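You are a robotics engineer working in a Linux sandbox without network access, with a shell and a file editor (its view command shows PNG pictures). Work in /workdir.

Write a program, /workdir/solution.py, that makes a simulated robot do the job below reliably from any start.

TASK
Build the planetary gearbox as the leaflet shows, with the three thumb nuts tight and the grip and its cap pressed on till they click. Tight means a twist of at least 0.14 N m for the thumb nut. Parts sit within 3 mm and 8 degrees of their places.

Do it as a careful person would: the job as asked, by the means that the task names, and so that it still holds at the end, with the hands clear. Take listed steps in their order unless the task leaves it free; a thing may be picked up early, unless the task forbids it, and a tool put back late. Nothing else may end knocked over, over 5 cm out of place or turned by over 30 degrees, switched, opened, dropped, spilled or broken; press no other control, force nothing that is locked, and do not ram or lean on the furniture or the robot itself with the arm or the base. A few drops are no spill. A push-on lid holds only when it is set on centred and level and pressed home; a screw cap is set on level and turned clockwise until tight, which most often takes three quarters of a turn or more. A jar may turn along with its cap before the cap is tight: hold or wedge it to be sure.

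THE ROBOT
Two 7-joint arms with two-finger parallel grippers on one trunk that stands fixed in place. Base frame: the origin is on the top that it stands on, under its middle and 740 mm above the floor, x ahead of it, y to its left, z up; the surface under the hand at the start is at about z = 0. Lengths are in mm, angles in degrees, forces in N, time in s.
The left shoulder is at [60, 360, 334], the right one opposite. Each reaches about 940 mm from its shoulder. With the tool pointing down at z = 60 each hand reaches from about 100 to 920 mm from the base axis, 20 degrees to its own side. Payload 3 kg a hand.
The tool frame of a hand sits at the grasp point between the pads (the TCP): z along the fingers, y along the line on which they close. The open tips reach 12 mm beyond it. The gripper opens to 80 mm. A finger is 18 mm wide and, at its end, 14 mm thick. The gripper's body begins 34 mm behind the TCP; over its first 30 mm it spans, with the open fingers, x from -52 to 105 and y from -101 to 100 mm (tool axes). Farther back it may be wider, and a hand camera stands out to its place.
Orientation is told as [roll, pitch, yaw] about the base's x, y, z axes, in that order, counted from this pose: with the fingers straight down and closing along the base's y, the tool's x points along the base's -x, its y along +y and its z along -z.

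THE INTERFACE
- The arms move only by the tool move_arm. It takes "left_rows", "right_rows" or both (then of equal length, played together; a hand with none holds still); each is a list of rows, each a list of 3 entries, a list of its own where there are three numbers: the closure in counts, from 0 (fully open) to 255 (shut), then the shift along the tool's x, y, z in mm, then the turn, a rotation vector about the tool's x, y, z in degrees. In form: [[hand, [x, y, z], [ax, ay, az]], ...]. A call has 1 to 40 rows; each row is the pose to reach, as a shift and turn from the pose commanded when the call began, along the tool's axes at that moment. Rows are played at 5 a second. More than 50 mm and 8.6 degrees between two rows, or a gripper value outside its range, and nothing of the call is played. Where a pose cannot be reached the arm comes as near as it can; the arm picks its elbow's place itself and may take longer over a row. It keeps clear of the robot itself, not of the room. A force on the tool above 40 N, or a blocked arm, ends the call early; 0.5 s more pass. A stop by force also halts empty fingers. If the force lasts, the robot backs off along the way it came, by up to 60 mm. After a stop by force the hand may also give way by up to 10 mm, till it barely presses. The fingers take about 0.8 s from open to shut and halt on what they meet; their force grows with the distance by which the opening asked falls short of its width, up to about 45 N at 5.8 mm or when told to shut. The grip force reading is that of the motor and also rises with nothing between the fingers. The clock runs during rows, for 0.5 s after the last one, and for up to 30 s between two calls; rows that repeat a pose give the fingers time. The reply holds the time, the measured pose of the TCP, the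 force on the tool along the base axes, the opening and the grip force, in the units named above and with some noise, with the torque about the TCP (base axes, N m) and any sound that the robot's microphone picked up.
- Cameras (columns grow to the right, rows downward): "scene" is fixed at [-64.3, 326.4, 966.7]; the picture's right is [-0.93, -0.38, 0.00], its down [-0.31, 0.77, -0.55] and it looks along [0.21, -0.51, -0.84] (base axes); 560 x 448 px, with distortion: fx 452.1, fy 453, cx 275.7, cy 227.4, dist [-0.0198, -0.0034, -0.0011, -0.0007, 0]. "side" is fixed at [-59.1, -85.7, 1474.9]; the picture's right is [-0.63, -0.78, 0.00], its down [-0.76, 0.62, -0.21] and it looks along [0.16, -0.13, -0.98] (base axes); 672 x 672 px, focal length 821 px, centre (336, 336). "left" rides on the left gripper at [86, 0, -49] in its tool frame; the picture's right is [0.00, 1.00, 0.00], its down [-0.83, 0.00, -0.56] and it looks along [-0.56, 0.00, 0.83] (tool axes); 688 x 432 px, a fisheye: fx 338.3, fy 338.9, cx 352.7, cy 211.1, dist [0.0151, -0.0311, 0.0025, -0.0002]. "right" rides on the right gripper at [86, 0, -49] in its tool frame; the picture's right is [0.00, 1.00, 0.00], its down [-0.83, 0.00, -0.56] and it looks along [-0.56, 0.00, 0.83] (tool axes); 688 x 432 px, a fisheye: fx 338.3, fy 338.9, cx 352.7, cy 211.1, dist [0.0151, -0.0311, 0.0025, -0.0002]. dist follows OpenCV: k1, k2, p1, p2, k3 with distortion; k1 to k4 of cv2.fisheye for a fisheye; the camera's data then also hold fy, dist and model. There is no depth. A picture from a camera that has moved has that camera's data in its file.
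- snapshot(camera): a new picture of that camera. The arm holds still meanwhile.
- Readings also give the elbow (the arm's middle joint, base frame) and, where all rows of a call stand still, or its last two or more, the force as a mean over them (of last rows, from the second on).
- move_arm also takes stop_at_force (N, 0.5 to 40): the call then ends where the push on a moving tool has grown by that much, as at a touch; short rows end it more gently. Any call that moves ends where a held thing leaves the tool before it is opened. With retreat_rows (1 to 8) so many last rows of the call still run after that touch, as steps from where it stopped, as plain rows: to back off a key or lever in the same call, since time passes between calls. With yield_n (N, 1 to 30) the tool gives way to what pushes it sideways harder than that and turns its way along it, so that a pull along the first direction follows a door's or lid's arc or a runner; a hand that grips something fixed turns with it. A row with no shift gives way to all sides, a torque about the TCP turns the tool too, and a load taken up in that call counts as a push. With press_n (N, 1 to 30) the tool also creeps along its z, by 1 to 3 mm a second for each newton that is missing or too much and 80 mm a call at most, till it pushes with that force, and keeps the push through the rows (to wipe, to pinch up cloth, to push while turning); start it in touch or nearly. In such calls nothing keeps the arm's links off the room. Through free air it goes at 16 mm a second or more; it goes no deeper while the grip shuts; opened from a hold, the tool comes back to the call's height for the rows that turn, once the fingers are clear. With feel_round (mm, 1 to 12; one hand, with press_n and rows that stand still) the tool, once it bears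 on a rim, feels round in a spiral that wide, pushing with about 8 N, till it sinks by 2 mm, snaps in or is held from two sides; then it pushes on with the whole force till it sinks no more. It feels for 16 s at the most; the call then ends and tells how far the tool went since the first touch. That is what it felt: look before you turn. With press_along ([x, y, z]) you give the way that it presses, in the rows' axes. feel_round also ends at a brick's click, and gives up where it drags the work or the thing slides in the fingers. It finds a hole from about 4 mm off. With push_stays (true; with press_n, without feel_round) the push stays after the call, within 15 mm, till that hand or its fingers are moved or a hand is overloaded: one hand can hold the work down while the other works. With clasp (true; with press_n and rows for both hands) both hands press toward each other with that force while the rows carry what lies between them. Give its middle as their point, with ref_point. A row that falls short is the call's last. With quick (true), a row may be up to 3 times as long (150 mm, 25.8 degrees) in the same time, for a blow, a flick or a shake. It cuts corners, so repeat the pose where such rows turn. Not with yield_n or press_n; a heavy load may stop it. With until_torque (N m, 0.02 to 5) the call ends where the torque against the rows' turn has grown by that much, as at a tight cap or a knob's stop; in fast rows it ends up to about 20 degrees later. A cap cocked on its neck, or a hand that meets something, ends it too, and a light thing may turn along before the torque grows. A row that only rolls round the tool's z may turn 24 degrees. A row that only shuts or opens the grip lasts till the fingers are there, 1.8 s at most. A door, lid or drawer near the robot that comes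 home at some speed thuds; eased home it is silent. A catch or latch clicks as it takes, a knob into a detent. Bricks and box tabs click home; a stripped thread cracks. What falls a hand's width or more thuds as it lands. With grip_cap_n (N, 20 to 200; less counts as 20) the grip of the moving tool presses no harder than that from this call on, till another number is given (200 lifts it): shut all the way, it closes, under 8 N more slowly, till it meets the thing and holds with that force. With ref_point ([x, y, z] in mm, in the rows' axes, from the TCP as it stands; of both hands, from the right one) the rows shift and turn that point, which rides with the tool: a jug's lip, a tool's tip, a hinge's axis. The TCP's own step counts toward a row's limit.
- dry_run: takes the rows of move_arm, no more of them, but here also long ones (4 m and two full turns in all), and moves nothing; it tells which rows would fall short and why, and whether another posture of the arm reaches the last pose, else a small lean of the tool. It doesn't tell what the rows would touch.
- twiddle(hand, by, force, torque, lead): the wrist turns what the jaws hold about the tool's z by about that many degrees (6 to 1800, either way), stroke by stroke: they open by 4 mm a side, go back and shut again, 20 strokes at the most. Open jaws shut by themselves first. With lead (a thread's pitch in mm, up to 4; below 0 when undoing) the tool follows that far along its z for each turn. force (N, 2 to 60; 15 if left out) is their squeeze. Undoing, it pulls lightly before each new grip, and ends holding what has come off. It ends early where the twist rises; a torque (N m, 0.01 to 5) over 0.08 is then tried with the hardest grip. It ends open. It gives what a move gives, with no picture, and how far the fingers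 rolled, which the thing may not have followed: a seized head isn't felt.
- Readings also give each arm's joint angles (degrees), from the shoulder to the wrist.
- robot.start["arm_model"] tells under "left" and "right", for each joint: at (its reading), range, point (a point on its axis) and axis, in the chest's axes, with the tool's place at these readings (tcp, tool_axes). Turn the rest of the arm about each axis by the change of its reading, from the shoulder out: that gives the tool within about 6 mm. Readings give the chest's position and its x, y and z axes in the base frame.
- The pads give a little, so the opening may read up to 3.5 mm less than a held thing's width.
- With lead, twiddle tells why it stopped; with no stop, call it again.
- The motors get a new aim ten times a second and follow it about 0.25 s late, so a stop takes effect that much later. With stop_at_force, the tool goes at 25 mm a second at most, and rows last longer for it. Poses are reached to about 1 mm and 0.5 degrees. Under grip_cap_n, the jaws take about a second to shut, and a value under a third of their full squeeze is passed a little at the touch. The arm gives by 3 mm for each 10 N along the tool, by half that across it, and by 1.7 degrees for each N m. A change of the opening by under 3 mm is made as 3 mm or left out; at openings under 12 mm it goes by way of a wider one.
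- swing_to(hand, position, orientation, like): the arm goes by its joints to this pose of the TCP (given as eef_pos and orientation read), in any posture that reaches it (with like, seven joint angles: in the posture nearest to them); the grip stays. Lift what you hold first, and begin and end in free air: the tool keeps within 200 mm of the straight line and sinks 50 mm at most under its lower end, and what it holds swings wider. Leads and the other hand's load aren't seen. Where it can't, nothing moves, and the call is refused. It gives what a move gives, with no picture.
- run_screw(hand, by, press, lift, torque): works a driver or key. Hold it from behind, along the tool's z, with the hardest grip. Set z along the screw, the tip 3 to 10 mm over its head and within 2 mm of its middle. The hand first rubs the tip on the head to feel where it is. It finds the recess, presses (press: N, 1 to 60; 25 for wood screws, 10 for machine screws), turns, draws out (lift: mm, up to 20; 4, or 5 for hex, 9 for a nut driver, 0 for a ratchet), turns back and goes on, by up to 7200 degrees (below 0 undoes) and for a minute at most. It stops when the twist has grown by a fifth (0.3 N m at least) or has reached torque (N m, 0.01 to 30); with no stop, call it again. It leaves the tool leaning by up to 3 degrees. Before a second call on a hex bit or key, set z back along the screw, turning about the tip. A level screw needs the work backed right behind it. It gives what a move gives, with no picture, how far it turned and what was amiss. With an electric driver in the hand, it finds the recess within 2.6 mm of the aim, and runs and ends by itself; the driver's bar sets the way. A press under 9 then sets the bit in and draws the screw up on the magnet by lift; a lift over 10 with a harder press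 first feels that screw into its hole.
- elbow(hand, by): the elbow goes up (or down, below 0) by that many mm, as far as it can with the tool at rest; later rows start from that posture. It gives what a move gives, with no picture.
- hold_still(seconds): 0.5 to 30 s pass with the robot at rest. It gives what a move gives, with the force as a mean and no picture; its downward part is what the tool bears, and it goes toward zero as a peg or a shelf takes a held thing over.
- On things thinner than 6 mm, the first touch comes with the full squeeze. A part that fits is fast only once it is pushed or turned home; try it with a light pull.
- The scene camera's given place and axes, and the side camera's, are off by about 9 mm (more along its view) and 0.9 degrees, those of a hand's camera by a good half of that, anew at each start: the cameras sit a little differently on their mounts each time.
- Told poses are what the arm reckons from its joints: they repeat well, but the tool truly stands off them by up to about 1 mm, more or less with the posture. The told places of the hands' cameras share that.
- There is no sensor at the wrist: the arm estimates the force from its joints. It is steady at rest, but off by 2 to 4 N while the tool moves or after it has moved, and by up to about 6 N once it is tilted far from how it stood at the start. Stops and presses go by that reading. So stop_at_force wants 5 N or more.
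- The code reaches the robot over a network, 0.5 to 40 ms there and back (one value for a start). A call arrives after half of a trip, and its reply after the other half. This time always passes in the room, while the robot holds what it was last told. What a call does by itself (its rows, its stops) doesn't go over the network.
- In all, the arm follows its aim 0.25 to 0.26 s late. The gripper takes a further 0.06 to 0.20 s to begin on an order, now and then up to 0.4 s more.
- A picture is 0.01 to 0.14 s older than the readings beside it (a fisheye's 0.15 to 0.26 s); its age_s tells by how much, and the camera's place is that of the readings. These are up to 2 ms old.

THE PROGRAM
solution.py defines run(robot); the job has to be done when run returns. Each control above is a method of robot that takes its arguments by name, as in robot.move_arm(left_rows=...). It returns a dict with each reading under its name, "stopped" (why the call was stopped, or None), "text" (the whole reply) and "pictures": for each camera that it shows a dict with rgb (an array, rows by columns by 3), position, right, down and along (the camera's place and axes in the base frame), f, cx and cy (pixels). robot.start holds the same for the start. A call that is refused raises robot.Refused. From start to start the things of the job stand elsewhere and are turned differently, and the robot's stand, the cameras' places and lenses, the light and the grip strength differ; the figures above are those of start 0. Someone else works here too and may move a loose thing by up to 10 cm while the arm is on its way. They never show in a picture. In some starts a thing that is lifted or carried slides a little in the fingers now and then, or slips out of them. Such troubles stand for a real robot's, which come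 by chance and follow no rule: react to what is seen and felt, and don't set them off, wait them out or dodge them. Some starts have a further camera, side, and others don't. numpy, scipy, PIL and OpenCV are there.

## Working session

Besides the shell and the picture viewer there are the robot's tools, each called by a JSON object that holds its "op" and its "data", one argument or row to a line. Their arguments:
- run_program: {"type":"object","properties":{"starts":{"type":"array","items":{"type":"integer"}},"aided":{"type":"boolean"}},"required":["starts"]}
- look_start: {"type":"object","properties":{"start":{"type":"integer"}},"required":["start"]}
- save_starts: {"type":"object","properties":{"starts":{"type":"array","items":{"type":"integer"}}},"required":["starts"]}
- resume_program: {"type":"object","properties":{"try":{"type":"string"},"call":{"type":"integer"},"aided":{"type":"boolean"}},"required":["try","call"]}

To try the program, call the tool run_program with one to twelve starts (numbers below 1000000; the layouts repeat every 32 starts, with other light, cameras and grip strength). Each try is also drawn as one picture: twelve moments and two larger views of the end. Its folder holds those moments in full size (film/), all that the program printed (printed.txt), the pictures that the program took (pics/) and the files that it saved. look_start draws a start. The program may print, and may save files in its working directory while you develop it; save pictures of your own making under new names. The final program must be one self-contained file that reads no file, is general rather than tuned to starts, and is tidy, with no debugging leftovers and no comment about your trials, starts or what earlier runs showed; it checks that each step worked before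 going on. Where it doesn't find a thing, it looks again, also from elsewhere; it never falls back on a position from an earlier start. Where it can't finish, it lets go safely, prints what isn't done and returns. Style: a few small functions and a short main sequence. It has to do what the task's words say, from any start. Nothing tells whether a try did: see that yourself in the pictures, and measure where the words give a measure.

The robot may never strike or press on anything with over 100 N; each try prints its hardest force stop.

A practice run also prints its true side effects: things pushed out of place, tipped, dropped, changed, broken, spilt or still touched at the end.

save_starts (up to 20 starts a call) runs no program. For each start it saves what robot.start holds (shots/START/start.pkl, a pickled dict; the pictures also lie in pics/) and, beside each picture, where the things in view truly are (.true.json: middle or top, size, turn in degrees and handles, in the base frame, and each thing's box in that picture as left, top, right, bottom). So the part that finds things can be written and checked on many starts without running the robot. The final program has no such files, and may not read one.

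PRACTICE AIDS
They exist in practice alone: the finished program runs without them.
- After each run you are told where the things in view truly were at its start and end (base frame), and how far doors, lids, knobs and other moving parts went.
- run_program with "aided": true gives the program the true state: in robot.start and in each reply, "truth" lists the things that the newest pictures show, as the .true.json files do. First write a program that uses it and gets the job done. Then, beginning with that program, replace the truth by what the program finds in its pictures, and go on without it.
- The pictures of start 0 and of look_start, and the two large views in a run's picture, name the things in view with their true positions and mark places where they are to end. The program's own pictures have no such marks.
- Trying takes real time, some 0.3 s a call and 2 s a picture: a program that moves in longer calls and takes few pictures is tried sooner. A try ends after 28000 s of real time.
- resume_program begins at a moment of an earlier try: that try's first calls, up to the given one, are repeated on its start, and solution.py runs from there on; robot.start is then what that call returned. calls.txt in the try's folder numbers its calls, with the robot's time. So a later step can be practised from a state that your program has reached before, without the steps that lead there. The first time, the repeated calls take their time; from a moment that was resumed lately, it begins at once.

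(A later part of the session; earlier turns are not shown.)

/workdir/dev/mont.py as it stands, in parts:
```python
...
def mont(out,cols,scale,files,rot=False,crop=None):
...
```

```bash
cd /workdir; cat dev/s3_arm.py dev/devlib.py dev/e6.py dev/off.py dev/cam.py dev/ba.py dev/mont.py
```

```text
# ---------------------------------------------------------------- one arm

HAND = np.vstack([chain((0, -77, -59), (0, 77, -59), 25, 7), chain((0, -75, -78), (0, 75, -78), 27, 5),
                  chain((-36, -8, -52), (-36, 8, -52), 18, 2), chain((-36, 0, -80), (0, 0, -115), 22, 2),
                  chain((40, 0, -85), (72, 0, -62), 10, 3), chain((91, 0, -54), (91, 0, -54), 19, 1)])
PARKED = np.array([0, -25, 0, 95, 0, 110, 0], float)
EASY = np.array([0, 10, 0, 130, 0, 40, 0], float)
LIFT = 70


def fingers(opening):
    return np.vstack([chain((x, side * (opening / 2 + 7), 4), (x, side * (opening / 2 + 7), -8), 7, 2)
                      for x in (-4, 4) for side in (-1, 1)]
                     + [chain((0, side * (opening / 2 + 13), -19), (0, side * (opening / 2 + 17), -29), 11, 2)
                        for side in (-1, 1)])


class Arm:
    """Kinematics, planning and moves of one arm."""

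    def __init__(self, robot, side, room):
        self.robot, self.side, self.room = robot, side, room
        self.other = None
        self.reading = robot.start
        self.aim = self.pose
        self.closure = 0
        self.load = np.zeros((0, 4))
        model = robot.start["arm_model"][side]
        chest = np.array(robot.start["chest position"])
        self.zero = np.array(model["at"])
        self.low, self.high = np.array(model["range"]).T
        self.points = np.array(model["point"]) + chest
        self.axes = np.array(model["axis"]) / length(np.array(model["axis"]))[:, None]
        self.tool = frame(np.array(model["tcp"]) + chest)
        self.tool[:3, :3] = Rotation.from_matrix(np.transpose(model["tool_axes"])).as_matrix()
        self.shoulder = self.points[0]
        self.body = self.link_balls()
        x, y = self.shoulder[:2]
        self.foot = np.array([[x, y, 74, 60], [x, y, 64, 140], [x, y, 57, 330], [x - 70, y, 96, 25],
                              [x - 55, y, 80, 100]])

    def link_balls(self):
        """Balls round the links in the model's posture, under the number of the joint that carries them."""
        point, axis = self.points, self.axes
        forearm = axis[4] * np.sign(axis[4] @ (point[3] - point[4]))
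        return {1: chain(point[0] - 68 * axis[1], point[0] + 68 * axis[1], 60, 3),
                2: chain(0.6 * point[0] + 0.4 * point[2], 0.15 * point[0] + 0.85 * point[2], 58, 3),
                3: chain(point[3] - 55 * axis[3], point[3] + 55 * axis[3], 57, 3),
                5: np.vstack([chain(point[4] + 300 * forearm, point[4] + 200 * forearm, 57, 3),
                              chain(point[4] + 140 * forearm + 60 * axis[5], point[4] + 75 * axis[5], 48, 4),
                              chain(point[4], point[4], 50, 1)]),
                6: chain(carry(self.tool, (0, 0, -245)), carry(self.tool, (0, 0, -135)), 47, 4)}

    # ---- kinematics

    def motions(self, postures):
        """How each link is carried away from the model's posture: an array [posture, joint, 4, 4]."""
        angles = np.radians(np.atleast_2d(postures) - self.zero)[..., None, None]
        cross = np.cross(np.eye(3), self.axes[:, None])
        turns = np.eye(3) + np.sin(angles) * cross + (1 - np.cos(angles)) * (cross @ cross)
        result = np.zeros(turns.shape[:2] + (4, 4))
        result[..., :3, :3] = turns
        result[..., :3, 3] = self.points - np.einsum("njab,jb->nja", turns, self.points)
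        result[..., 3, 3] = 1
        for joint in range(1, 7):
            result[:, joint] = result[:, joint - 1] @ result[:, joint]
        return result

    def solve(self, goals, seeds):
        """Postures near the seeds for these tool poses, and whether each gets there."""
        postures = np.array(seeds, float)
        for _ in range(30):
            motions = self.motions(postures)
            tools = motions[:, 6] @ self.tool
            turn = Rotation.from_matrix(goals[:, :3, :3] @ tools[:, :3, :3].transpose(0, 2, 1)).as_rotvec()
            miss = np.c_[goals[:, :3, 3] - tools[:, :3, 3], 200 * turn]
            axes = np.einsum("njab,jb->nja", motions[..., :3, :3], self.axes)
            points = np.einsum("njab,jb->nja", motions[..., :3, :3], self.points) + motions[..., :3, 3]
            rates = np.concatenate([np.cross(axes, tools[:, None, :3, 3] - points), 200 * axes], -1)
            rates *= np.where(self.slack(postures) < 2.01, 0.2, 1.0)[..., None]
            normal = rates.transpose(0, 2, 1) @ rates + 30 * np.eye(6)
            step = np.degrees(rates @ np.linalg.solve(normal, miss[..., None]))[..., 0]
            step *= np.minimum(1, 25 / (np.abs(step).max(1, keepdims=True) + 1e-9))
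            postures = np.clip(postures + step, self.low + 2, self.high - 2)
        return postures, length(miss) < 0.3

    def slack(self, postures):
        return np.minimum(postures - self.low, self.high - postures)

    def balls(self, postures, opening):
        """The balls of the links, then of the hand, the fingers and the load: an array [posture, ball, 4]."""
        motions = self.motions(postures)
        hand = np.vstack([HAND, fingers(opening), self.load])
        groups = {**self.body, 7: np.c_[carry(self.tool, hand[:, :3]), hand[:, 3]]}
        centres = [group[:, :3] @ motions[:, joint - 1, :3, :3].transpose(0, 2, 1) + motions[:, joint - 1, None, :3, 3]
                   for joint, group in groups.items()]
        centres = np.concatenate(centres, 1)
        radii = np.concatenate([group[:, 3] for group in groups.values()])
        return np.concatenate([centres, np.broadcast_to(radii[:, None], centres.shape[:2] + (1,))], -1)

    def clearance(self, postures, opening=80):
        """The least gap to the room and the least gap to the robot itself, for each posture."""
        balls = self.balls(postures, opening)
        upper = len(self.body[1]) + len(self.body[2]) + len(self.body[3])
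        wrist = upper + len(self.body[5]) - 3
        others = np.vstack([MAST, self.other.balls(self.other.posture, 80)[0]])
        own = length(balls[:, wrist:, None, :3] - balls[:, None, :6, :3]) - balls[:, wrist:, None, 3] - balls[:, None, :6, 3]
        feet = drum_gaps(balls[:, upper:], np.vstack([MAST_FOOT, self.foot, self.other.foot]))
        return self.room.gaps(balls).min(1), np.minimum.reduce([ball_gaps(balls, others).min(1), own.min((1, 2)), feet.min(1)])

    # ---- planning

    def seeds(self, goal):
        """Postures of several kinds that point the arm toward the goal."""
        sense = self.axes[0, 2]
        heading = bearing_of(goal[:3, 3] - self.shoulder)
        yaw = bearing_of(-goal[:3, 0])
        roll = wrap(sense * (heading - yaw) + 45) - 45
        return [[sense * heading + swivel, lean, -swivel, 130, 0, 45, roll]
                for swivel, lean in ((0, 15), (25, 25), (-25, 25), (55, 35), (-55, 35), (85, 50), (-85, 50), (70, -40), (-70, -40))]

    def options(self, goals, opening=80, lift=0, costs=0.0):
        """Ways to stand at the goals, the best first: (cost, number of the goal, posture that much above it)."""
        seeds = np.array([self.seeds(goal) for goal in goals])
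        numbers = np.repeat(np.arange(len(goals)), seeds.shape[1])
        postures, reached = self.solve(np.array(goals)[numbers], seeds.reshape(-1, 7))
        numbers, postures = numbers[reached], postures[reached]
        if not len(numbers):
            return []
        above, reached = self.solve(frame(lift * UP) @ np.array(goals)[numbers], postures)
        room, robot = np.minimum(self.clearance(postures, opening), self.clearance(above, opening))
        cost = np.broadcast_to(costs, len(goals))[numbers] + np.maximum(self.strain(postures), self.strain(above)) \
            + (np.maximum(10 - room, 0) / 4) ** 2 + (np.maximum(35 - robot, 0) / 10) ** 2
        return [(cost[k], numbers[k], above[k]) for k in np.argsort(cost) if reached[k] and room[k] > 0 and robot[k] > -6]

    def strain(self, postures):
        """Grows near the joints' limits and in twisted postures."""
        cramped = np.maximum([20, 20, 20, 14, 20, 25, 30] - self.slack(postures), 0) / 9
        return (cramped ** 2).sum(1) + ((postures - EASY) / [200, 120, 70, 400, 60, 200, 150]) ** 2 @ np.ones(7)

    def is_free(self, start, end):
        """Whether the straight way of the joints is clear; near its ends it may be as tight as they are."""
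        postures = np.linspace(start, end, int(np.abs(end - start).max() / 3) + 3)
        gaps = np.array(self.clearance(postures, self.opening))
        tips = (self.motions(postures)[:, 6] @ self.tool)[:, :3, 3]
        need = np.minimum(gaps[:, :1] - 2 + 0.1 * length(tips - tips[0]), gaps[:, -1:] - 2 + 0.1 * length(tips - tips[-1]))
        return (gaps >= np.minimum(need, [[35], [15]])).all()

    def route(self, end):
        """Postures to go through on a clear way to the given one."""
        start = self.posture
        if self.is_free(start, end):
            return [end]
        random = np.random.default_rng(0)
        for spread in np.linspace(0, 1, 120):
            raised = [posture + (PARKED - posture) * [0, 1, 1, 1, 1, 1, 0] * random.uniform(0.1, 0.3 + spread)
                      + random.normal(0, 30 * spread, 7) for posture in (start, end)]
            first, second = np.clip(raised, self.low + 5, self.high - 5)
            for way in ([(first + second) / 2, end], [first, second, end]):
                if all(self.is_free(a, b) for a, b in zip([start] + way, way)):
                    return way
        raise Trouble(f"the {self.side} arm has no clear way")

    # ---- moves

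    def sensed(self, name):
        return np.array(self.reading[f"{self.side}_{name}"], float)

    @property
    def posture(self):
        return self.sensed("joint angles")

    @property
    def opening(self):
        return float(self.sensed("grip_width"))

    @property
    def pose(self):
        return tool_pose(self.sensed("eef_pos"), *self.sensed("orientation")[::-1])

    def swing(self, end):
        """Goes to a posture through free air."""
        for stop in self.route(end):
            start = self.posture
            for posture in np.linspace(start, stop, int(np.abs(stop - start).max() / 70) + 2)[1:]:
                goal = self.motions(posture)[0, 6] @ self.tool
                angles = Rotation.from_matrix(goal[:3, :3] * [-1, 1, -1]).as_euler("xyz", degrees=True)
                try:
                    self.reading = self.robot.swing_to(hand=self.side, position=goal[:3, 3].tolist(),
                                                       orientation=angles.tolist(), like=posture.tolist())
                except self.robot.Refused as refusal:
                    raise Trouble(f"the {self.side} arm can't swing there: {refusal}")
                self.aim = self.pose if self.reading["stopped"] else goal
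                if self.reading["stopped"]:
                    raise Trouble(self.reading["stopped"])

    def rows_to(self, goal, step=40.0, rest=0):
        change = np.linalg.inv(self.aim) @ goal
        shift, turn = change[:3, 3], Rotation.from_matrix(change[:3, :3]).as_rotvec(degrees=True)
        count = int(min(max(length(shift) / step, length(turn) / 8), 38 - rest)) + 1
        shares = [k / count for k in range(1, count + 1)] + [1] * rest
        return [[self.closure, (share * shift).tolist(), (share * turn).tolist()] for share in shares]

    def play(self, rows, **options):
        self.reading = self.robot.move_arm(**{f"{self.side}_rows": rows}, **options)
        return self.reading["stopped"]

    def line(self, goal, step=40.0, rest=0, **options):
        """Goes straight to a pose; returns why it stopped early, if it did."""
        stopped = self.play(self.rows_to(goal, step, rest), **options)
        self.aim = self.pose if stopped else goal
        return stopped

    def shift(self, offset, step=40.0, rest=0, **options):
        return self.line(frame(offset) @ self.aim, step, rest, **options)

    def can_reach(self, goal):
        return "fall short" not in self.robot.dry_run(**{f"{self.side}_rows": self.rows_to(goal, 15)})["text"]

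    def grip(self, opening, **options):
        self.closure = int(round(255 * (1 - opening / 80)))
        self.play([[self.closure, [0, 0, 0], [0, 0, 0]]] * (3 if opening else 6), **options)

    def park(self):
        if np.abs(self.posture - PARKED).max() > 10:
            self.swing(PARKED)


import pickle, time
LOG=[]
def snap(arm,tag='',cam=None):
    cam=cam or arm.side
    p=arm.robot.snapshot(camera=cam)['pictures'][cam]
    LOG.append(dict(tag=tag,cam=cam,pic=p,read={k:v for k,v in arm.reading.items() if k not in('pictures','text')}))
    return p
def save(): pickle.dump(LOG,open('log.pkl','wb'))
OUT=open('out.txt','w',buffering=1)
def say(*a): print(*a,file=OUT)
def show(arm,tag=''):
    g=lambda n:arm.reading[arm.side+'_'+n]
    say(tag,'t',arm.reading['clock'],g('eef_pos'),g('orientation'),'F',g('wrist_force'),'M',g('moment'),'w',g('grip_width'),g('grip_force'),
        {k:v for k,v in arm.reading.items() if not k.startswith(('left','right','chest')) and k not in('text','pictures','clock','truth') and v is not None})
def setup(robot):
    room=Room(); L=Arm(robot,'left',room); R=Arm(robot,'right',room); L.other=R; R.other=L
    return room,L,R
def goto(A,goals,lift=0,opening=80):
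    o=A.options(goals,opening,lift)
    if not o: raise Trouble('no option')
    A.swing(o[0][2]); return goals[o[0][1]]
def aimpose(target,dist,yaw=0,pitch=0,roll=0):
    T=tool_pose((0,0,0),yaw,pitch,roll); T[:3,3]=np.array(target)-T[:3,:3]@(np.array([-.5616,0,.8274])*dist+[86,0,-49]); return T
np.set_printoptions(suppress=True,precision=2,linewidth=200)
OUTLOOKS=[((350,-230,420),(350,-230,0),(0,15,-15)),((190,70,380),(140,90,0),(0,15,30,-15)),((280,-540,400),(220,-540,0),(-30,-45,-60))]
def run(robot):
    room,L,R=setup(robot)
    for A in(L,R):
        A.shift([-30,0,70]); A.park()
    for A,m in((R,1),(L,-1)):
        for k in (2,0,1):
            e,t,yaws=OUTLOOKS[k]
            try:
                goto(A,[viewing_pose(np.multiply(e,[1,m,1]),np.multiply(t,[1,m,1]),m*y) for y in yaws]); snap(A,'survey%d'%k)
            except Trouble as x: print(A.side,k,x)
        A.park()
    save()
import glob,json,pickle,time,sys
exec(''.join(open('/workdir/dev/'+f).read() for f in('s1_basics.py','s2_room.py','s3_arm.py')))
class Rb:pass
def truth(s):
    allt={}
    for f in sorted(glob.glob(f'/workdir/shots/{s%32}/pics/*.true.json')):
        for x in json.load(open(f))['things']: allt[(x['name'],tuple(x['centre']))]=x
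    return list(allt.values())
def arms(s):
    r=Rb();r.start=pickle.load(open(f'/workdir/shots/{s}/start.pkl','rb'));room=Room();L=Arm(r,'left',room);R=Arm(r,'right',room);L.other=R;R.other=L
    for A in(L,R): A.reading=dict(A.reading);A.reading[A.side+'_joint angles']=PARKED
    return room,L,R
np.set_printoptions(suppress=True,precision=1,linewidth=200)
import numpy as np,cv2
def project(c,P):
    P=np.asarray(P,float); Q=(P-c['position'])@np.array([c['right'],c['down'],c['along']]).T
    x,y,z=Q[...,0],Q[...,1],Q[...,2]
    d=c.get('dist',np.zeros(5))
    if c.get('model')=='fisheye':
        r=np.hypot(x,y)+1e-12;t=np.arctan2(r,z);s=t*(1+d[0]*t**2+d[1]*t**4+d[2]*t**6+d[3]*t**8)/r
        u,v=x*s,y*s
    else:
        x,y=x/z,y/z;r2=x*x+y*y;s=1+d[0]*r2+d[1]*r2**2+d[4]*r2**3
        u=x*s+2*d[2]*x*y+d[3]*(r2+2*x*x);v=y*s+d[2]*(r2+2*y*y)+2*d[3]*x*y
    return np.stack([u*c['f']+c['cx'],v*c.get('fy',c['f'])+c['cy']],-1)
def ray(c,uv):
    uv=np.asarray(uv,float);u=(uv[...,0]-c['cx'])/c['f'];v=(uv[...,1]-c['cy'])/c.get('fy',c['f'])
    d=c.get('dist',np.zeros(5))
    if c.get('model')=='fisheye':
        r=np.hypot(u,v)+1e-12;t=r.copy()
        for _ in range(12): t=r/(1+d[0]*t**2+d[1]*t**4+d[2]*t**6+d[3]*t**8)
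        Q=np.stack([u/r*np.sin(t),v/r*np.sin(t),np.cos(t)],-1)
    else:
        r2=u*u+v*v;s=1+d[0]*r2+d[1]*r2**2;Q=np.stack([u/s,v/s,np.ones_like(u)],-1)
    return Q@np.array([c['right'],c['down'],c['along']])
def onplane(c,uv,z):
    d=ray(c,uv);return c['position']+d*((z-c['position'][2])/d[...,2])[...,None]
import pickle,cv2,numpy as np
from cam import *
from scipy.spatial.transform import Rotation as Rot
from scipy.optimize import least_squares
from scipy import ndimage as ndi
np.set_printoptions(suppress=True,precision=3,linewidth=160)
def fix(c,x):
    A=np.array([c['right'],c['down'],c['along']]).T
    U,_,V=np.linalg.svd(A);A=U@V
    B=A@Rot.from_rotvec(x[3:],degrees=True).as_matrix()
    return dict(c,position=c['position']+A@x[:3],right=B[:,0],down=B[:,1],along=B[:,2])
def ortho(c,ctr,half,res,z=None):
    g=np.arange(-half,half+1e-6,res);X,Y=np.meshgrid(g,g,indexing='ij')
    P=np.stack([X+ctr[0],Y+ctr[1],np.full_like(X,ctr[2])],-1)
    uv=project(c,P).astype(np.float32)
    return cv2.remap(c['rgb'].astype(np.float32),uv[...,0],uv[...,1],cv2.INTER_CUBIC,borderValue=0),g
def ringfind(c,ctr,prof,R,search,chan):
    res=.1 if search<2 else .25
    im,g=ortho(c,ctr,R+search,res);im=chan(im)
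    t=np.arange(-R,R+1e-6,res);r=np.hypot(*np.meshgrid(t,t));T=prof(r).astype(np.float32);M=(r<R).astype(np.float32)
    m=cv2.matchTemplate(im.astype(np.float32),T,cv2.TM_CCOEFF_NORMED,mask=M);m=np.nan_to_num(m,posinf=0)
    i,j=np.unravel_index(m.argmax(),m.shape)
    def sub(a,b,c_): return .5*(a-c_)/(a-2*b+c_+1e-12)
    di=sub(*m[i-1:i+2,j]) if 0<i<len(m)-1 else 0;dj=sub(*m[i,j-1:j+2]) if 0<j<len(m)-1 else 0
    P=np.array([ctr[0]-search+(i+di)*res,ctr[1]-search+(j+dj)*res,ctr[2]])
    return project(c,P),m.max()
sg=lambda d:1/(1+np.exp(-d/.3))
screw=lambda r:sg(r-1.3)*sg(3.2-r)
seal=lambda r:sg(r-6)*sg(9-r)
if __name__=='__main__':
  L=pickle.load(open('../runs/004_start23/log.pkl','rb'))
  for name,idx in(('right',range(0,17)),('left',range(22,39))):
    x=np.zeros(6)
    pts=np.array([[342+94*np.cos(a),8+94*np.sin(a),6] for a in np.radians([45,135,225,315])]+[[231,-149,22],[234,-185,22]],float)
    for it,search in enumerate((10,4,1.5,1.5)):
        obs=[]
        for i in idx:
            c=fix(L[i]['pic'],x)
            for k,P in enumerate(pts):
                uv=project(c,P)
                if not(25<uv[0]<660 and 12<uv[1]<420):continue
                if k<4: uv,s=ringfind(c,P,screw,5,search,lambda im:im[...,2])
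                else: uv,s=ringfind(c,P,seal,10.5,search,lambda im:(im[...,0]-im[...,1]))
                if s>.82: obs.append((i,k,uv,s))
        def res(v):
            P=v[6:].reshape(-1,3);cs={i:fix(L[i]['pic'],v[:6]) for i in idx}
            return np.concatenate([project(cs[i],P[k])-uv for i,k,uv,s in obs]+[(P-pts).ravel()*.01])
        r=least_squares(res,np.r_[x,pts.ravel()],loss='soft_l1',f_scale=.7);x=r.x[:6];pts=r.x[6:].reshape(-1,3)
        print(name,len(obs),x,'rms',np.sqrt(np.mean(r.fun**2)))
    print(pts); print('sides',[round(np.linalg.norm(pts[k]-pts[(k+1)%4]),2) for k in range(4)],np.linalg.norm(pts[4]-pts[5]))
    # per view translation
    for i in idx:
        o=[q for q in obs if q[0]==i]
        if len(o)<3: continue
        c=fix(L[i]['pic'],x)
        f=lambda t:np.concatenate([project(c,pts[k]+t)-uv for _,k,uv,s in o])
        r=least_squares(f,np.zeros(3));print(i,L[i]['tag'],len(o),r.x,'rms %.2f'%np.sqrt(np.mean(r.fun**2)))
    pickle.dump((x,pts,obs),open(f'cal23_{name}.pkl','wb'))
import sys,cv2,numpy as np
# usage: mont.py out cols scale [rot] files...
def mont(out,cols,scale,files,rot=False,crop=None):
    ims=[]
    for f in files:
        im=cv2.imread(f) if isinstance(f,str) else f
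        if crop: im=im[crop[1]:crop[3],crop[0]:crop[2]]
        if rot: im=im[::-1,::-1]
        im=cv2.resize(im,None,fx=scale,fy=scale,interpolation=cv2.INTER_CUBIC if scale>1 else cv2.INTER_AREA)
        if isinstance(f,str): cv2.putText(im,f.split('/')[-1][:-4],(4,14),0,.5,(255,255,0),1)
        ims.append(im)
    h=max(i.shape[0] for i in ims);w=max(i.shape[1] for i in ims)
    R=-(-len(ims)//cols);W=np.zeros((R*h,cols*w,3),np.uint8)
    for k,i in enumerate(ims): W[(k//cols)*h:(k//cols)*h+i.shape[0],(k%cols)*w:(k%cols)*w+i.shape[1]]=i
    cv2.imwrite(out,W)
if __name__=='__main__':
    a=sys.argv[1:];out,cols,scale=a[0],int(a[1]),float(a[2]);a=a[3:];rot=False;crop=None
    if a[0]=='rot':rot=True;a=a[1:]
    if a[0].startswith('crop='):crop=[int(v) for v in a[0][5:].split(',')];a=a[1:]
    mont(out,cols,scale,a,rot,crop)
```

```bash
cd /workdir; ls start0/pics runs/005_start23 runs/005_start23/pics | head -100; cat start0/pics/000_scene.true.json 2>/dev/null | head -c 3000; ls shots/0/pics; python3 -c "
import json
print(json.dumps(json.load(open('shots/0/pics/000_scene.true.json')))[:3500])"
```

```text
runs/005_start23:
calls.txt
film
film.png
log.pkl
pics
printed.txt
solution.py

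runs/005_start23/pics:
000_left.json
000_left.png
000_right.json
000_right.png
000_scene.json
000_scene.png
000_side.json
000_side.png
007_right.json
007_right.png
009_right.json
009_right.png
012_right.json
012_right.png
014_right.json
014_right.png
016_right.json
016_right.png
019_right.json
019_right.png
024_right.json
024_right.png
026_right.json
026_right.png
028_right.json
028_right.png
031_right.json
031_right.png
033_right.json
033_right.png
035_right.json
035_right.png
040_right.json
040_right.png
042_right.json
042_right.png
045_right.json
045_right.png
047_right.json
047_right.png
049_right.json
049_right.png
052_right.json
052_right.png
057_right.json
057_right.png
059_right.json
059_right.png
061_right.json
061_right.png
064_right.json
064_right.png
066_right.json
066_right.png
068_right.json
068_right.png
073_right.json
073_right.png
075_right.json
075_right.png
078_right.json
078_right.png
080_right.json
080_right.png
082_right.json
082_right.png
085_right.json
085_right.png
090_right.json
090_right.png
092_right.json
092_right.png
094_right.json
094_right.png
097_right.json
097_right.png
099_right.json
099_right.png
101_right.json
101_right.png
106_right.json
106_right.png
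109_right.json
109_right.png
111_right.json
111_right.png
113_right.json
113_right.png
116_right.json
116_right.png
000_left.json
000_left.png
000_left.true.json
000_right.json
000_right.png
000_right.true.json
000_scene.json
000_scene.png
000_scene.true.json
000_side.json
000_side.png
000_side.true.json
{"time_s": 0.0, "things": [{"name": "skate bearing", "centre": [340.0, -405.0, 19.0], "size": [22.0, 22.0, 7.0], "yaw": -126.0, "tilt": 0, "foot_top_z": [15.0, 22.0], "box": [238, 165, 247, 173]}, {"name": "skate bearing", "centre": [319.0, -434.0, 19.0], "size": [22.0, 22.0, 7.0], "yaw": -126.0, "tilt": 0, "foot_top_z": [15.0, 22.0], "box": [249, 160, 257, 168]}, {"name": "skate bearing", "centre": [298.0, -463.0, 19.0], "size": [22.0, 22.0, 7.0], "yaw": -126.0, "tilt": 0, "foot_top_z": [15.0, 22.0], "box": [261, 155, 268, 163]}, {"name": "skate bearing", "centre": [277.0, -493.0, 19.0], "size": [22.0, 22.0, 7.0], "yaw": -126.0, "tilt": 0, "foot_top_z": [15.0, 22.0], "box": [272, 150, 279, 158]}, {"name": "sun gear", "centre": [433.0, -442.0, 23.0], "size": [48.0, 48.0, 45.0], "yaw": -86.0, "tilt": 0, "foot_top_z": [0.0, 45.0], "box": [210, 143, 227, 160]}, {"name": "planet gear", "centre": [158.0, -186.0, 12.0], "size": [47.0, 47.0, 24.0], "yaw": -99.0, "tilt": 0, "foot_top_z": [0.0, 24.0], "box": [262, 247, 282, 266]}, {"name": "planet gear", "centre": [128.0, -560.0, 12.0], "size": [47.0, 47.0, 24.0], "yaw": 65.0, "tilt": 0, "foot_top_z": [0.0, 24.0]}, {"name": "planet gear", "centre": [468.0, -115.0, 12.0], "size": [47.0, 47.0, 24.0], "yaw": -98.0, "tilt": 0, "foot_top_z": [0.0, 24.0], "box": [139, 229, 159, 246]}, {"name": "ring gear", "centre": [284.0, -42.0, 8.0], "size": [154.0, 154.0, 15.0], "yaw": -90.0, "tilt": 0, "foot_top_z": [0.0, 15.0], "box": [166, 258,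 233, 319]}, {"name": "three-armed bridge", "centre": [464.0, 55.0, 13.0], "size": [95.0, 85.0, 26.0], "yaw": 149.0, "tilt": 0, "foot_top_z": [0.0, 26.0]}, {"name": "thumb nut", "centre": [211.0, 238.0, 7.0], "size": [25.0, 25.0, 14.0], "yaw": -95.0, "tilt": 0, "foot_top_z": [0.0, 14.0], "box": [160, 408, 173, 422]}, {"name": "thumb nut", "centre": [104.0, -109.0, 7.0], "size": [25.0, 25.0, 14.0], "yaw": 113.0, "tilt": 0, "foot_top_z": [0.0, 14.0], "box": [275, 285, 286, 295]}, {"name": "thumb nut", "centre": [141.0, 5.0, 7.0], "size": [25.0, 25.0, 14.0], "yaw": 150.0, "tilt": 0, "foot_top_z": [0.0, 14.0], "box": [240, 321, 252, 333]}, {"name": "hand grip", "centre": [445.0, -580.0, 18.0], "size": [47.0, 47.0, 35.0], "yaw": -3.0, "tilt": 0, "foot_top_z": [0.0, 35.0], "box": [227, 110, 243, 125]}, {"name": "centre cap", "centre": [484.0, -221.0, 8.0], "size": [22.0, 22.0, 15.0], "yaw": -61.0, "tilt": 0, "foot_top_z": [0.0, 15.0], "box": [160, 201, 169, 210]}, {"name": "gearbox leaflet", "centre": [641.0, -93.0, 133.0], "size": [420.0, 193.0, 265.0], "yaw": -91.0, "tilt": 0, "foot_top_z": [0.0, 265.0], "box": [29, 87, 161, 256]}]}
```

View /workdir/start0/pics/000_left.png

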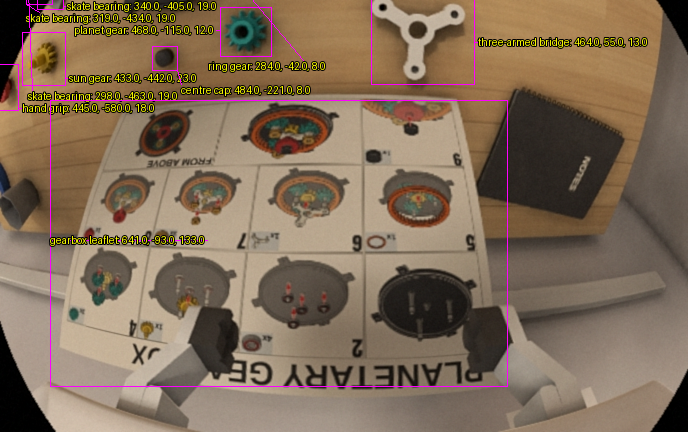

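```bash
cd /workdir/dev; python3 - <<'E'
import pickle,cv2,numpy as np
from mont import mont
L=pickle.load(open('../runs/005_start23/log.pkl','rb'))
print([(i,l['tag']) for i,l in enumerate(L)])
ims=[]
for i,l in enumerate(L[:45]):
    if i%6 in(0,2,3,5):
        im=l['pic']['rgb'][...,::-1][91:331,233:473].copy(); cv2.putText(im,str(i),(3,14),0,.5,(255,255,0),1); ims.append(im)
mont('/tmp/m1.png',8,1,ims)
ims=[]
for s in (37,39):
    L=pickle.load(open(f'../runs/009_start{s}/log.pkl','rb'))
    for l in L:
        im=l['pic']['rgb'][...,::-1].copy(); cv2.putText(im,l['cam']+l['tag'],(3,14),0,.5,(255,255,0),1); ims.append(im)
mont('/tmp/m2.png',3,.9,ims)
E
```

```text
[(0, 'bearing'), (1, 'bearing'), (2, 'bearing'), (3, 'bearing'), (4, 'bearing'), (5, 'bearing'), (6, 'cap'), (7, 'cap'), (8, 'cap'), (9, 'cap'), (10, 'cap'), (11, 'cap'), (12, 'sun'), (13, 'sun'), (14, 'sun'), (15, 'sun'), (16, 'sun'), (17, 'sun'), (18, 'planet'), (19, 'planet'), (20, 'planet'), (21, 'planet'), (22, 'planet'), (23, 'planet'), (24, 'grip'), (25, 'grip'), (26, 'grip'), (27, 'grip'), (28, 'grip'), (29, 'grip'), (30, 'nut'), (31, 'nut'), (32, 'nut'), (33, 'nut'), (34, 'nut'), (35, 'nut'), (36, 'post'), (37, 'post'), (38, 'post'), (39, 'post'), (40, 'post'), (41, 'post'), (42, 'ring'), (43, 'ring'), (44, 'ring'), (45, 'bearing_pre'), (46, 'bearing_held'), (47, 'bearing_under'), (48, 'bearing_under'), (49, 'bearing_under'), (50, 'cap_pre'), (51, 'cap_held'), (52, 'cap_under'), (53, 'cap_under'), (54, 'cap_under'), (55, 'sun_pre'), (56, 'sun_held'), (57, 'sun_under'), (58, 'sun_under'), (59, 'sun_under'), (60, 'planet_pre'), (61, 'planet_held'), (62, 'planet_under'), (63, 'planet_under'), (64, 'planet_under'), (65, 'grip_pre'), (66, 'grip_held'), (67, 'grip_under'), (68, 'grip_under'), (69, 'grip_under'),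 (70, 'nut_pre'), (71, 'nut_held'), (72, 'nut_under'), (73, 'nut_under'), (74, 'nut_under'), (75, 'bridgetop'), (76, 'bridgetop'), (77, 'bridgetop'), (78, 'bridgetop')]
```

View /tmp/m1.png

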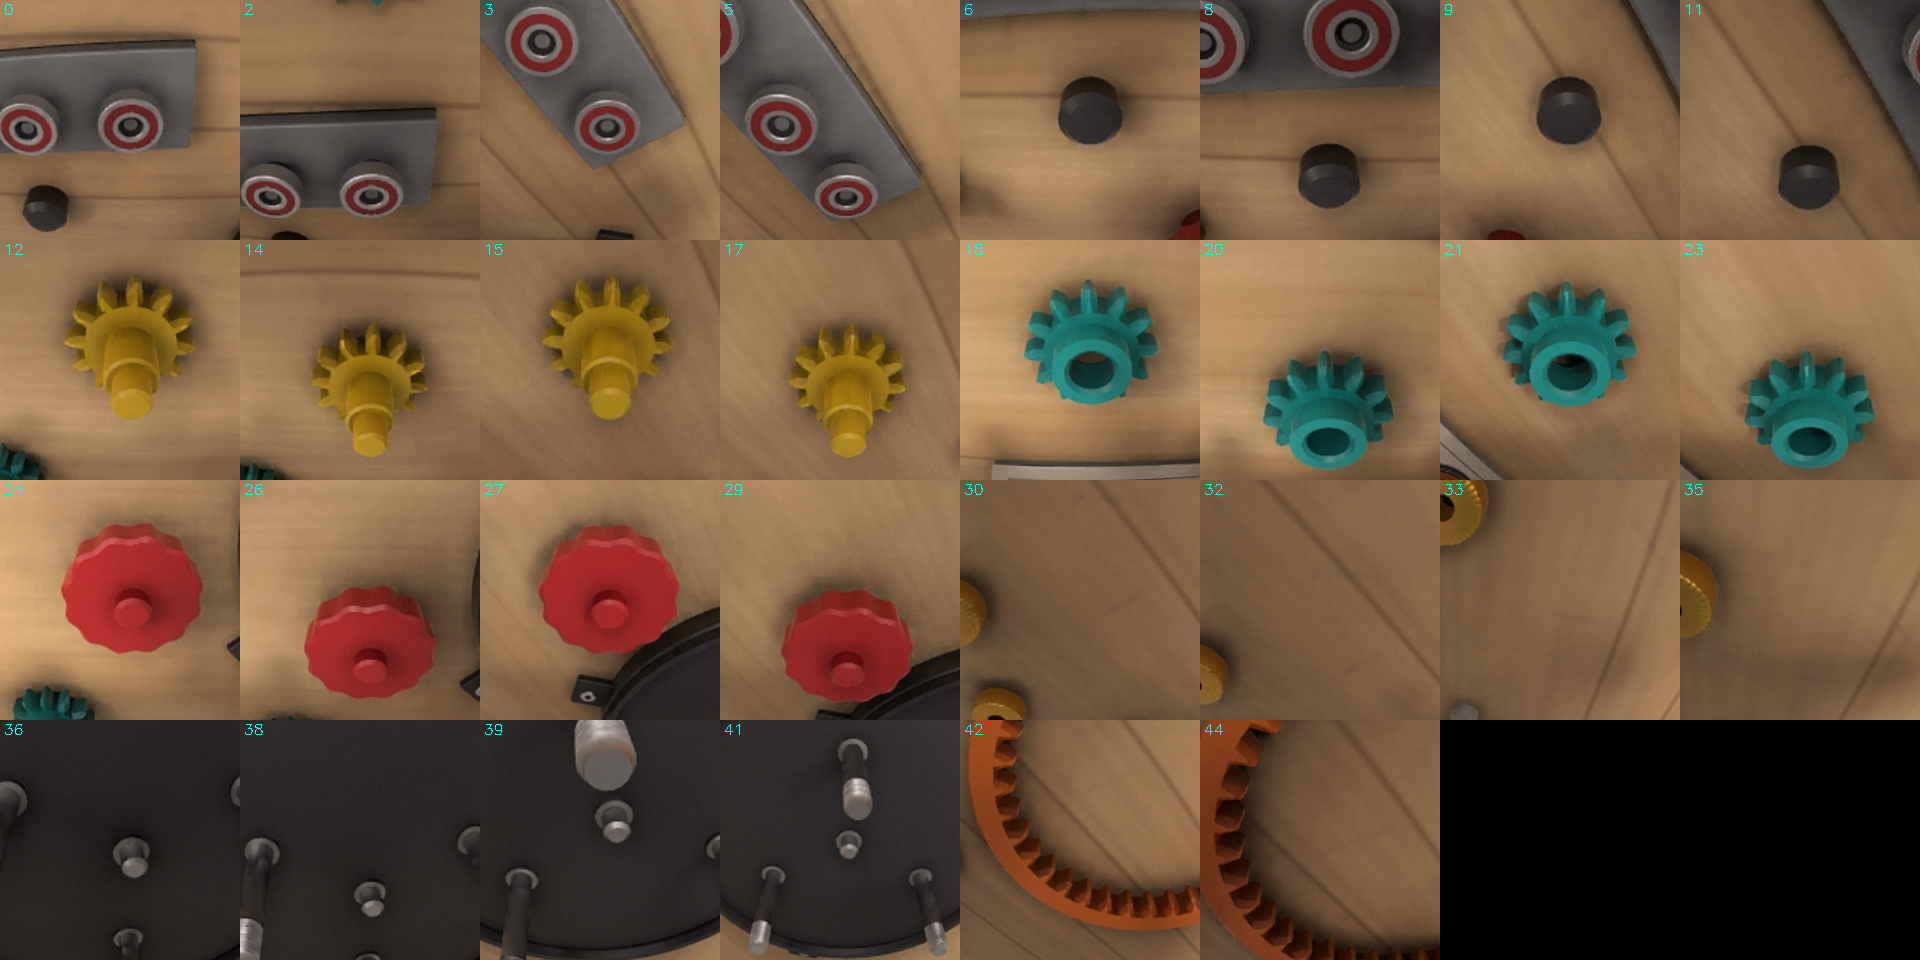

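View /tmp/m2.png

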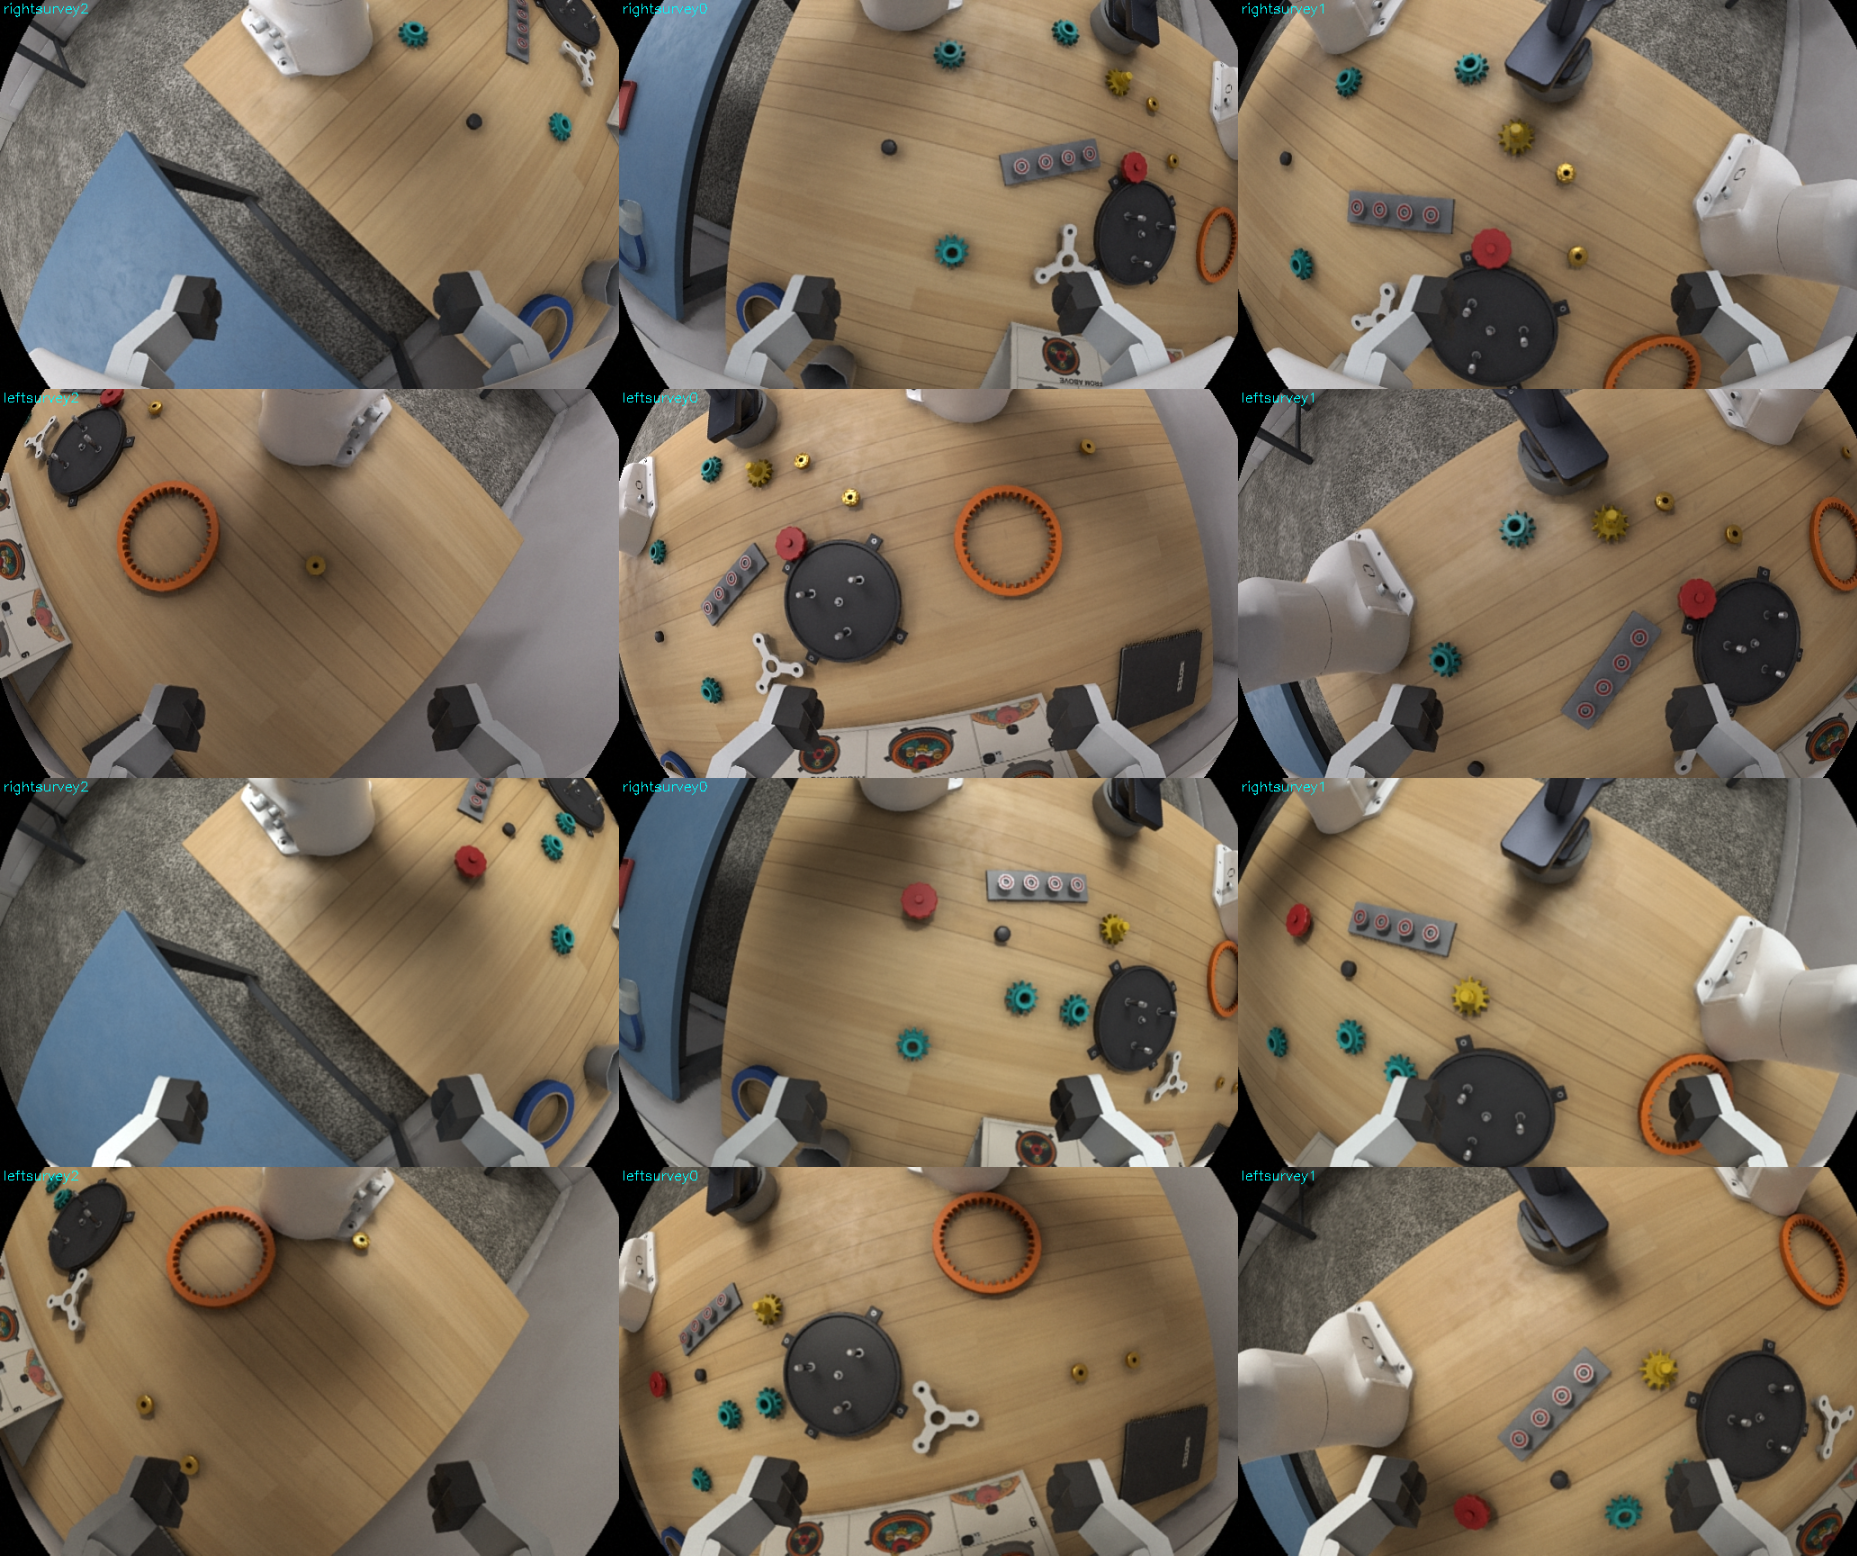

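```bash
cd /workdir/dev; python3 - <<'E'
import pickle,cv2,numpy as np
from mont import mont
L=pickle.load(open('../runs/005_start23/log.pkl','rb'))
ims=[]
for i in (45,46,47,50,51,52,55,56,57,60,61,62,65,66,67,70,71,72,75,76,77):
    l=L[i]
    im=l['pic']['rgb'][...,::-1].copy(); cv2.putText(im,str(i)+l['tag']+l['cam'],(3,14),0,.5,(255,255,0),1); ims.append(im)
mont('/tmp/m1.png',3,.7,ims)
E
```

```text
(no output)
```

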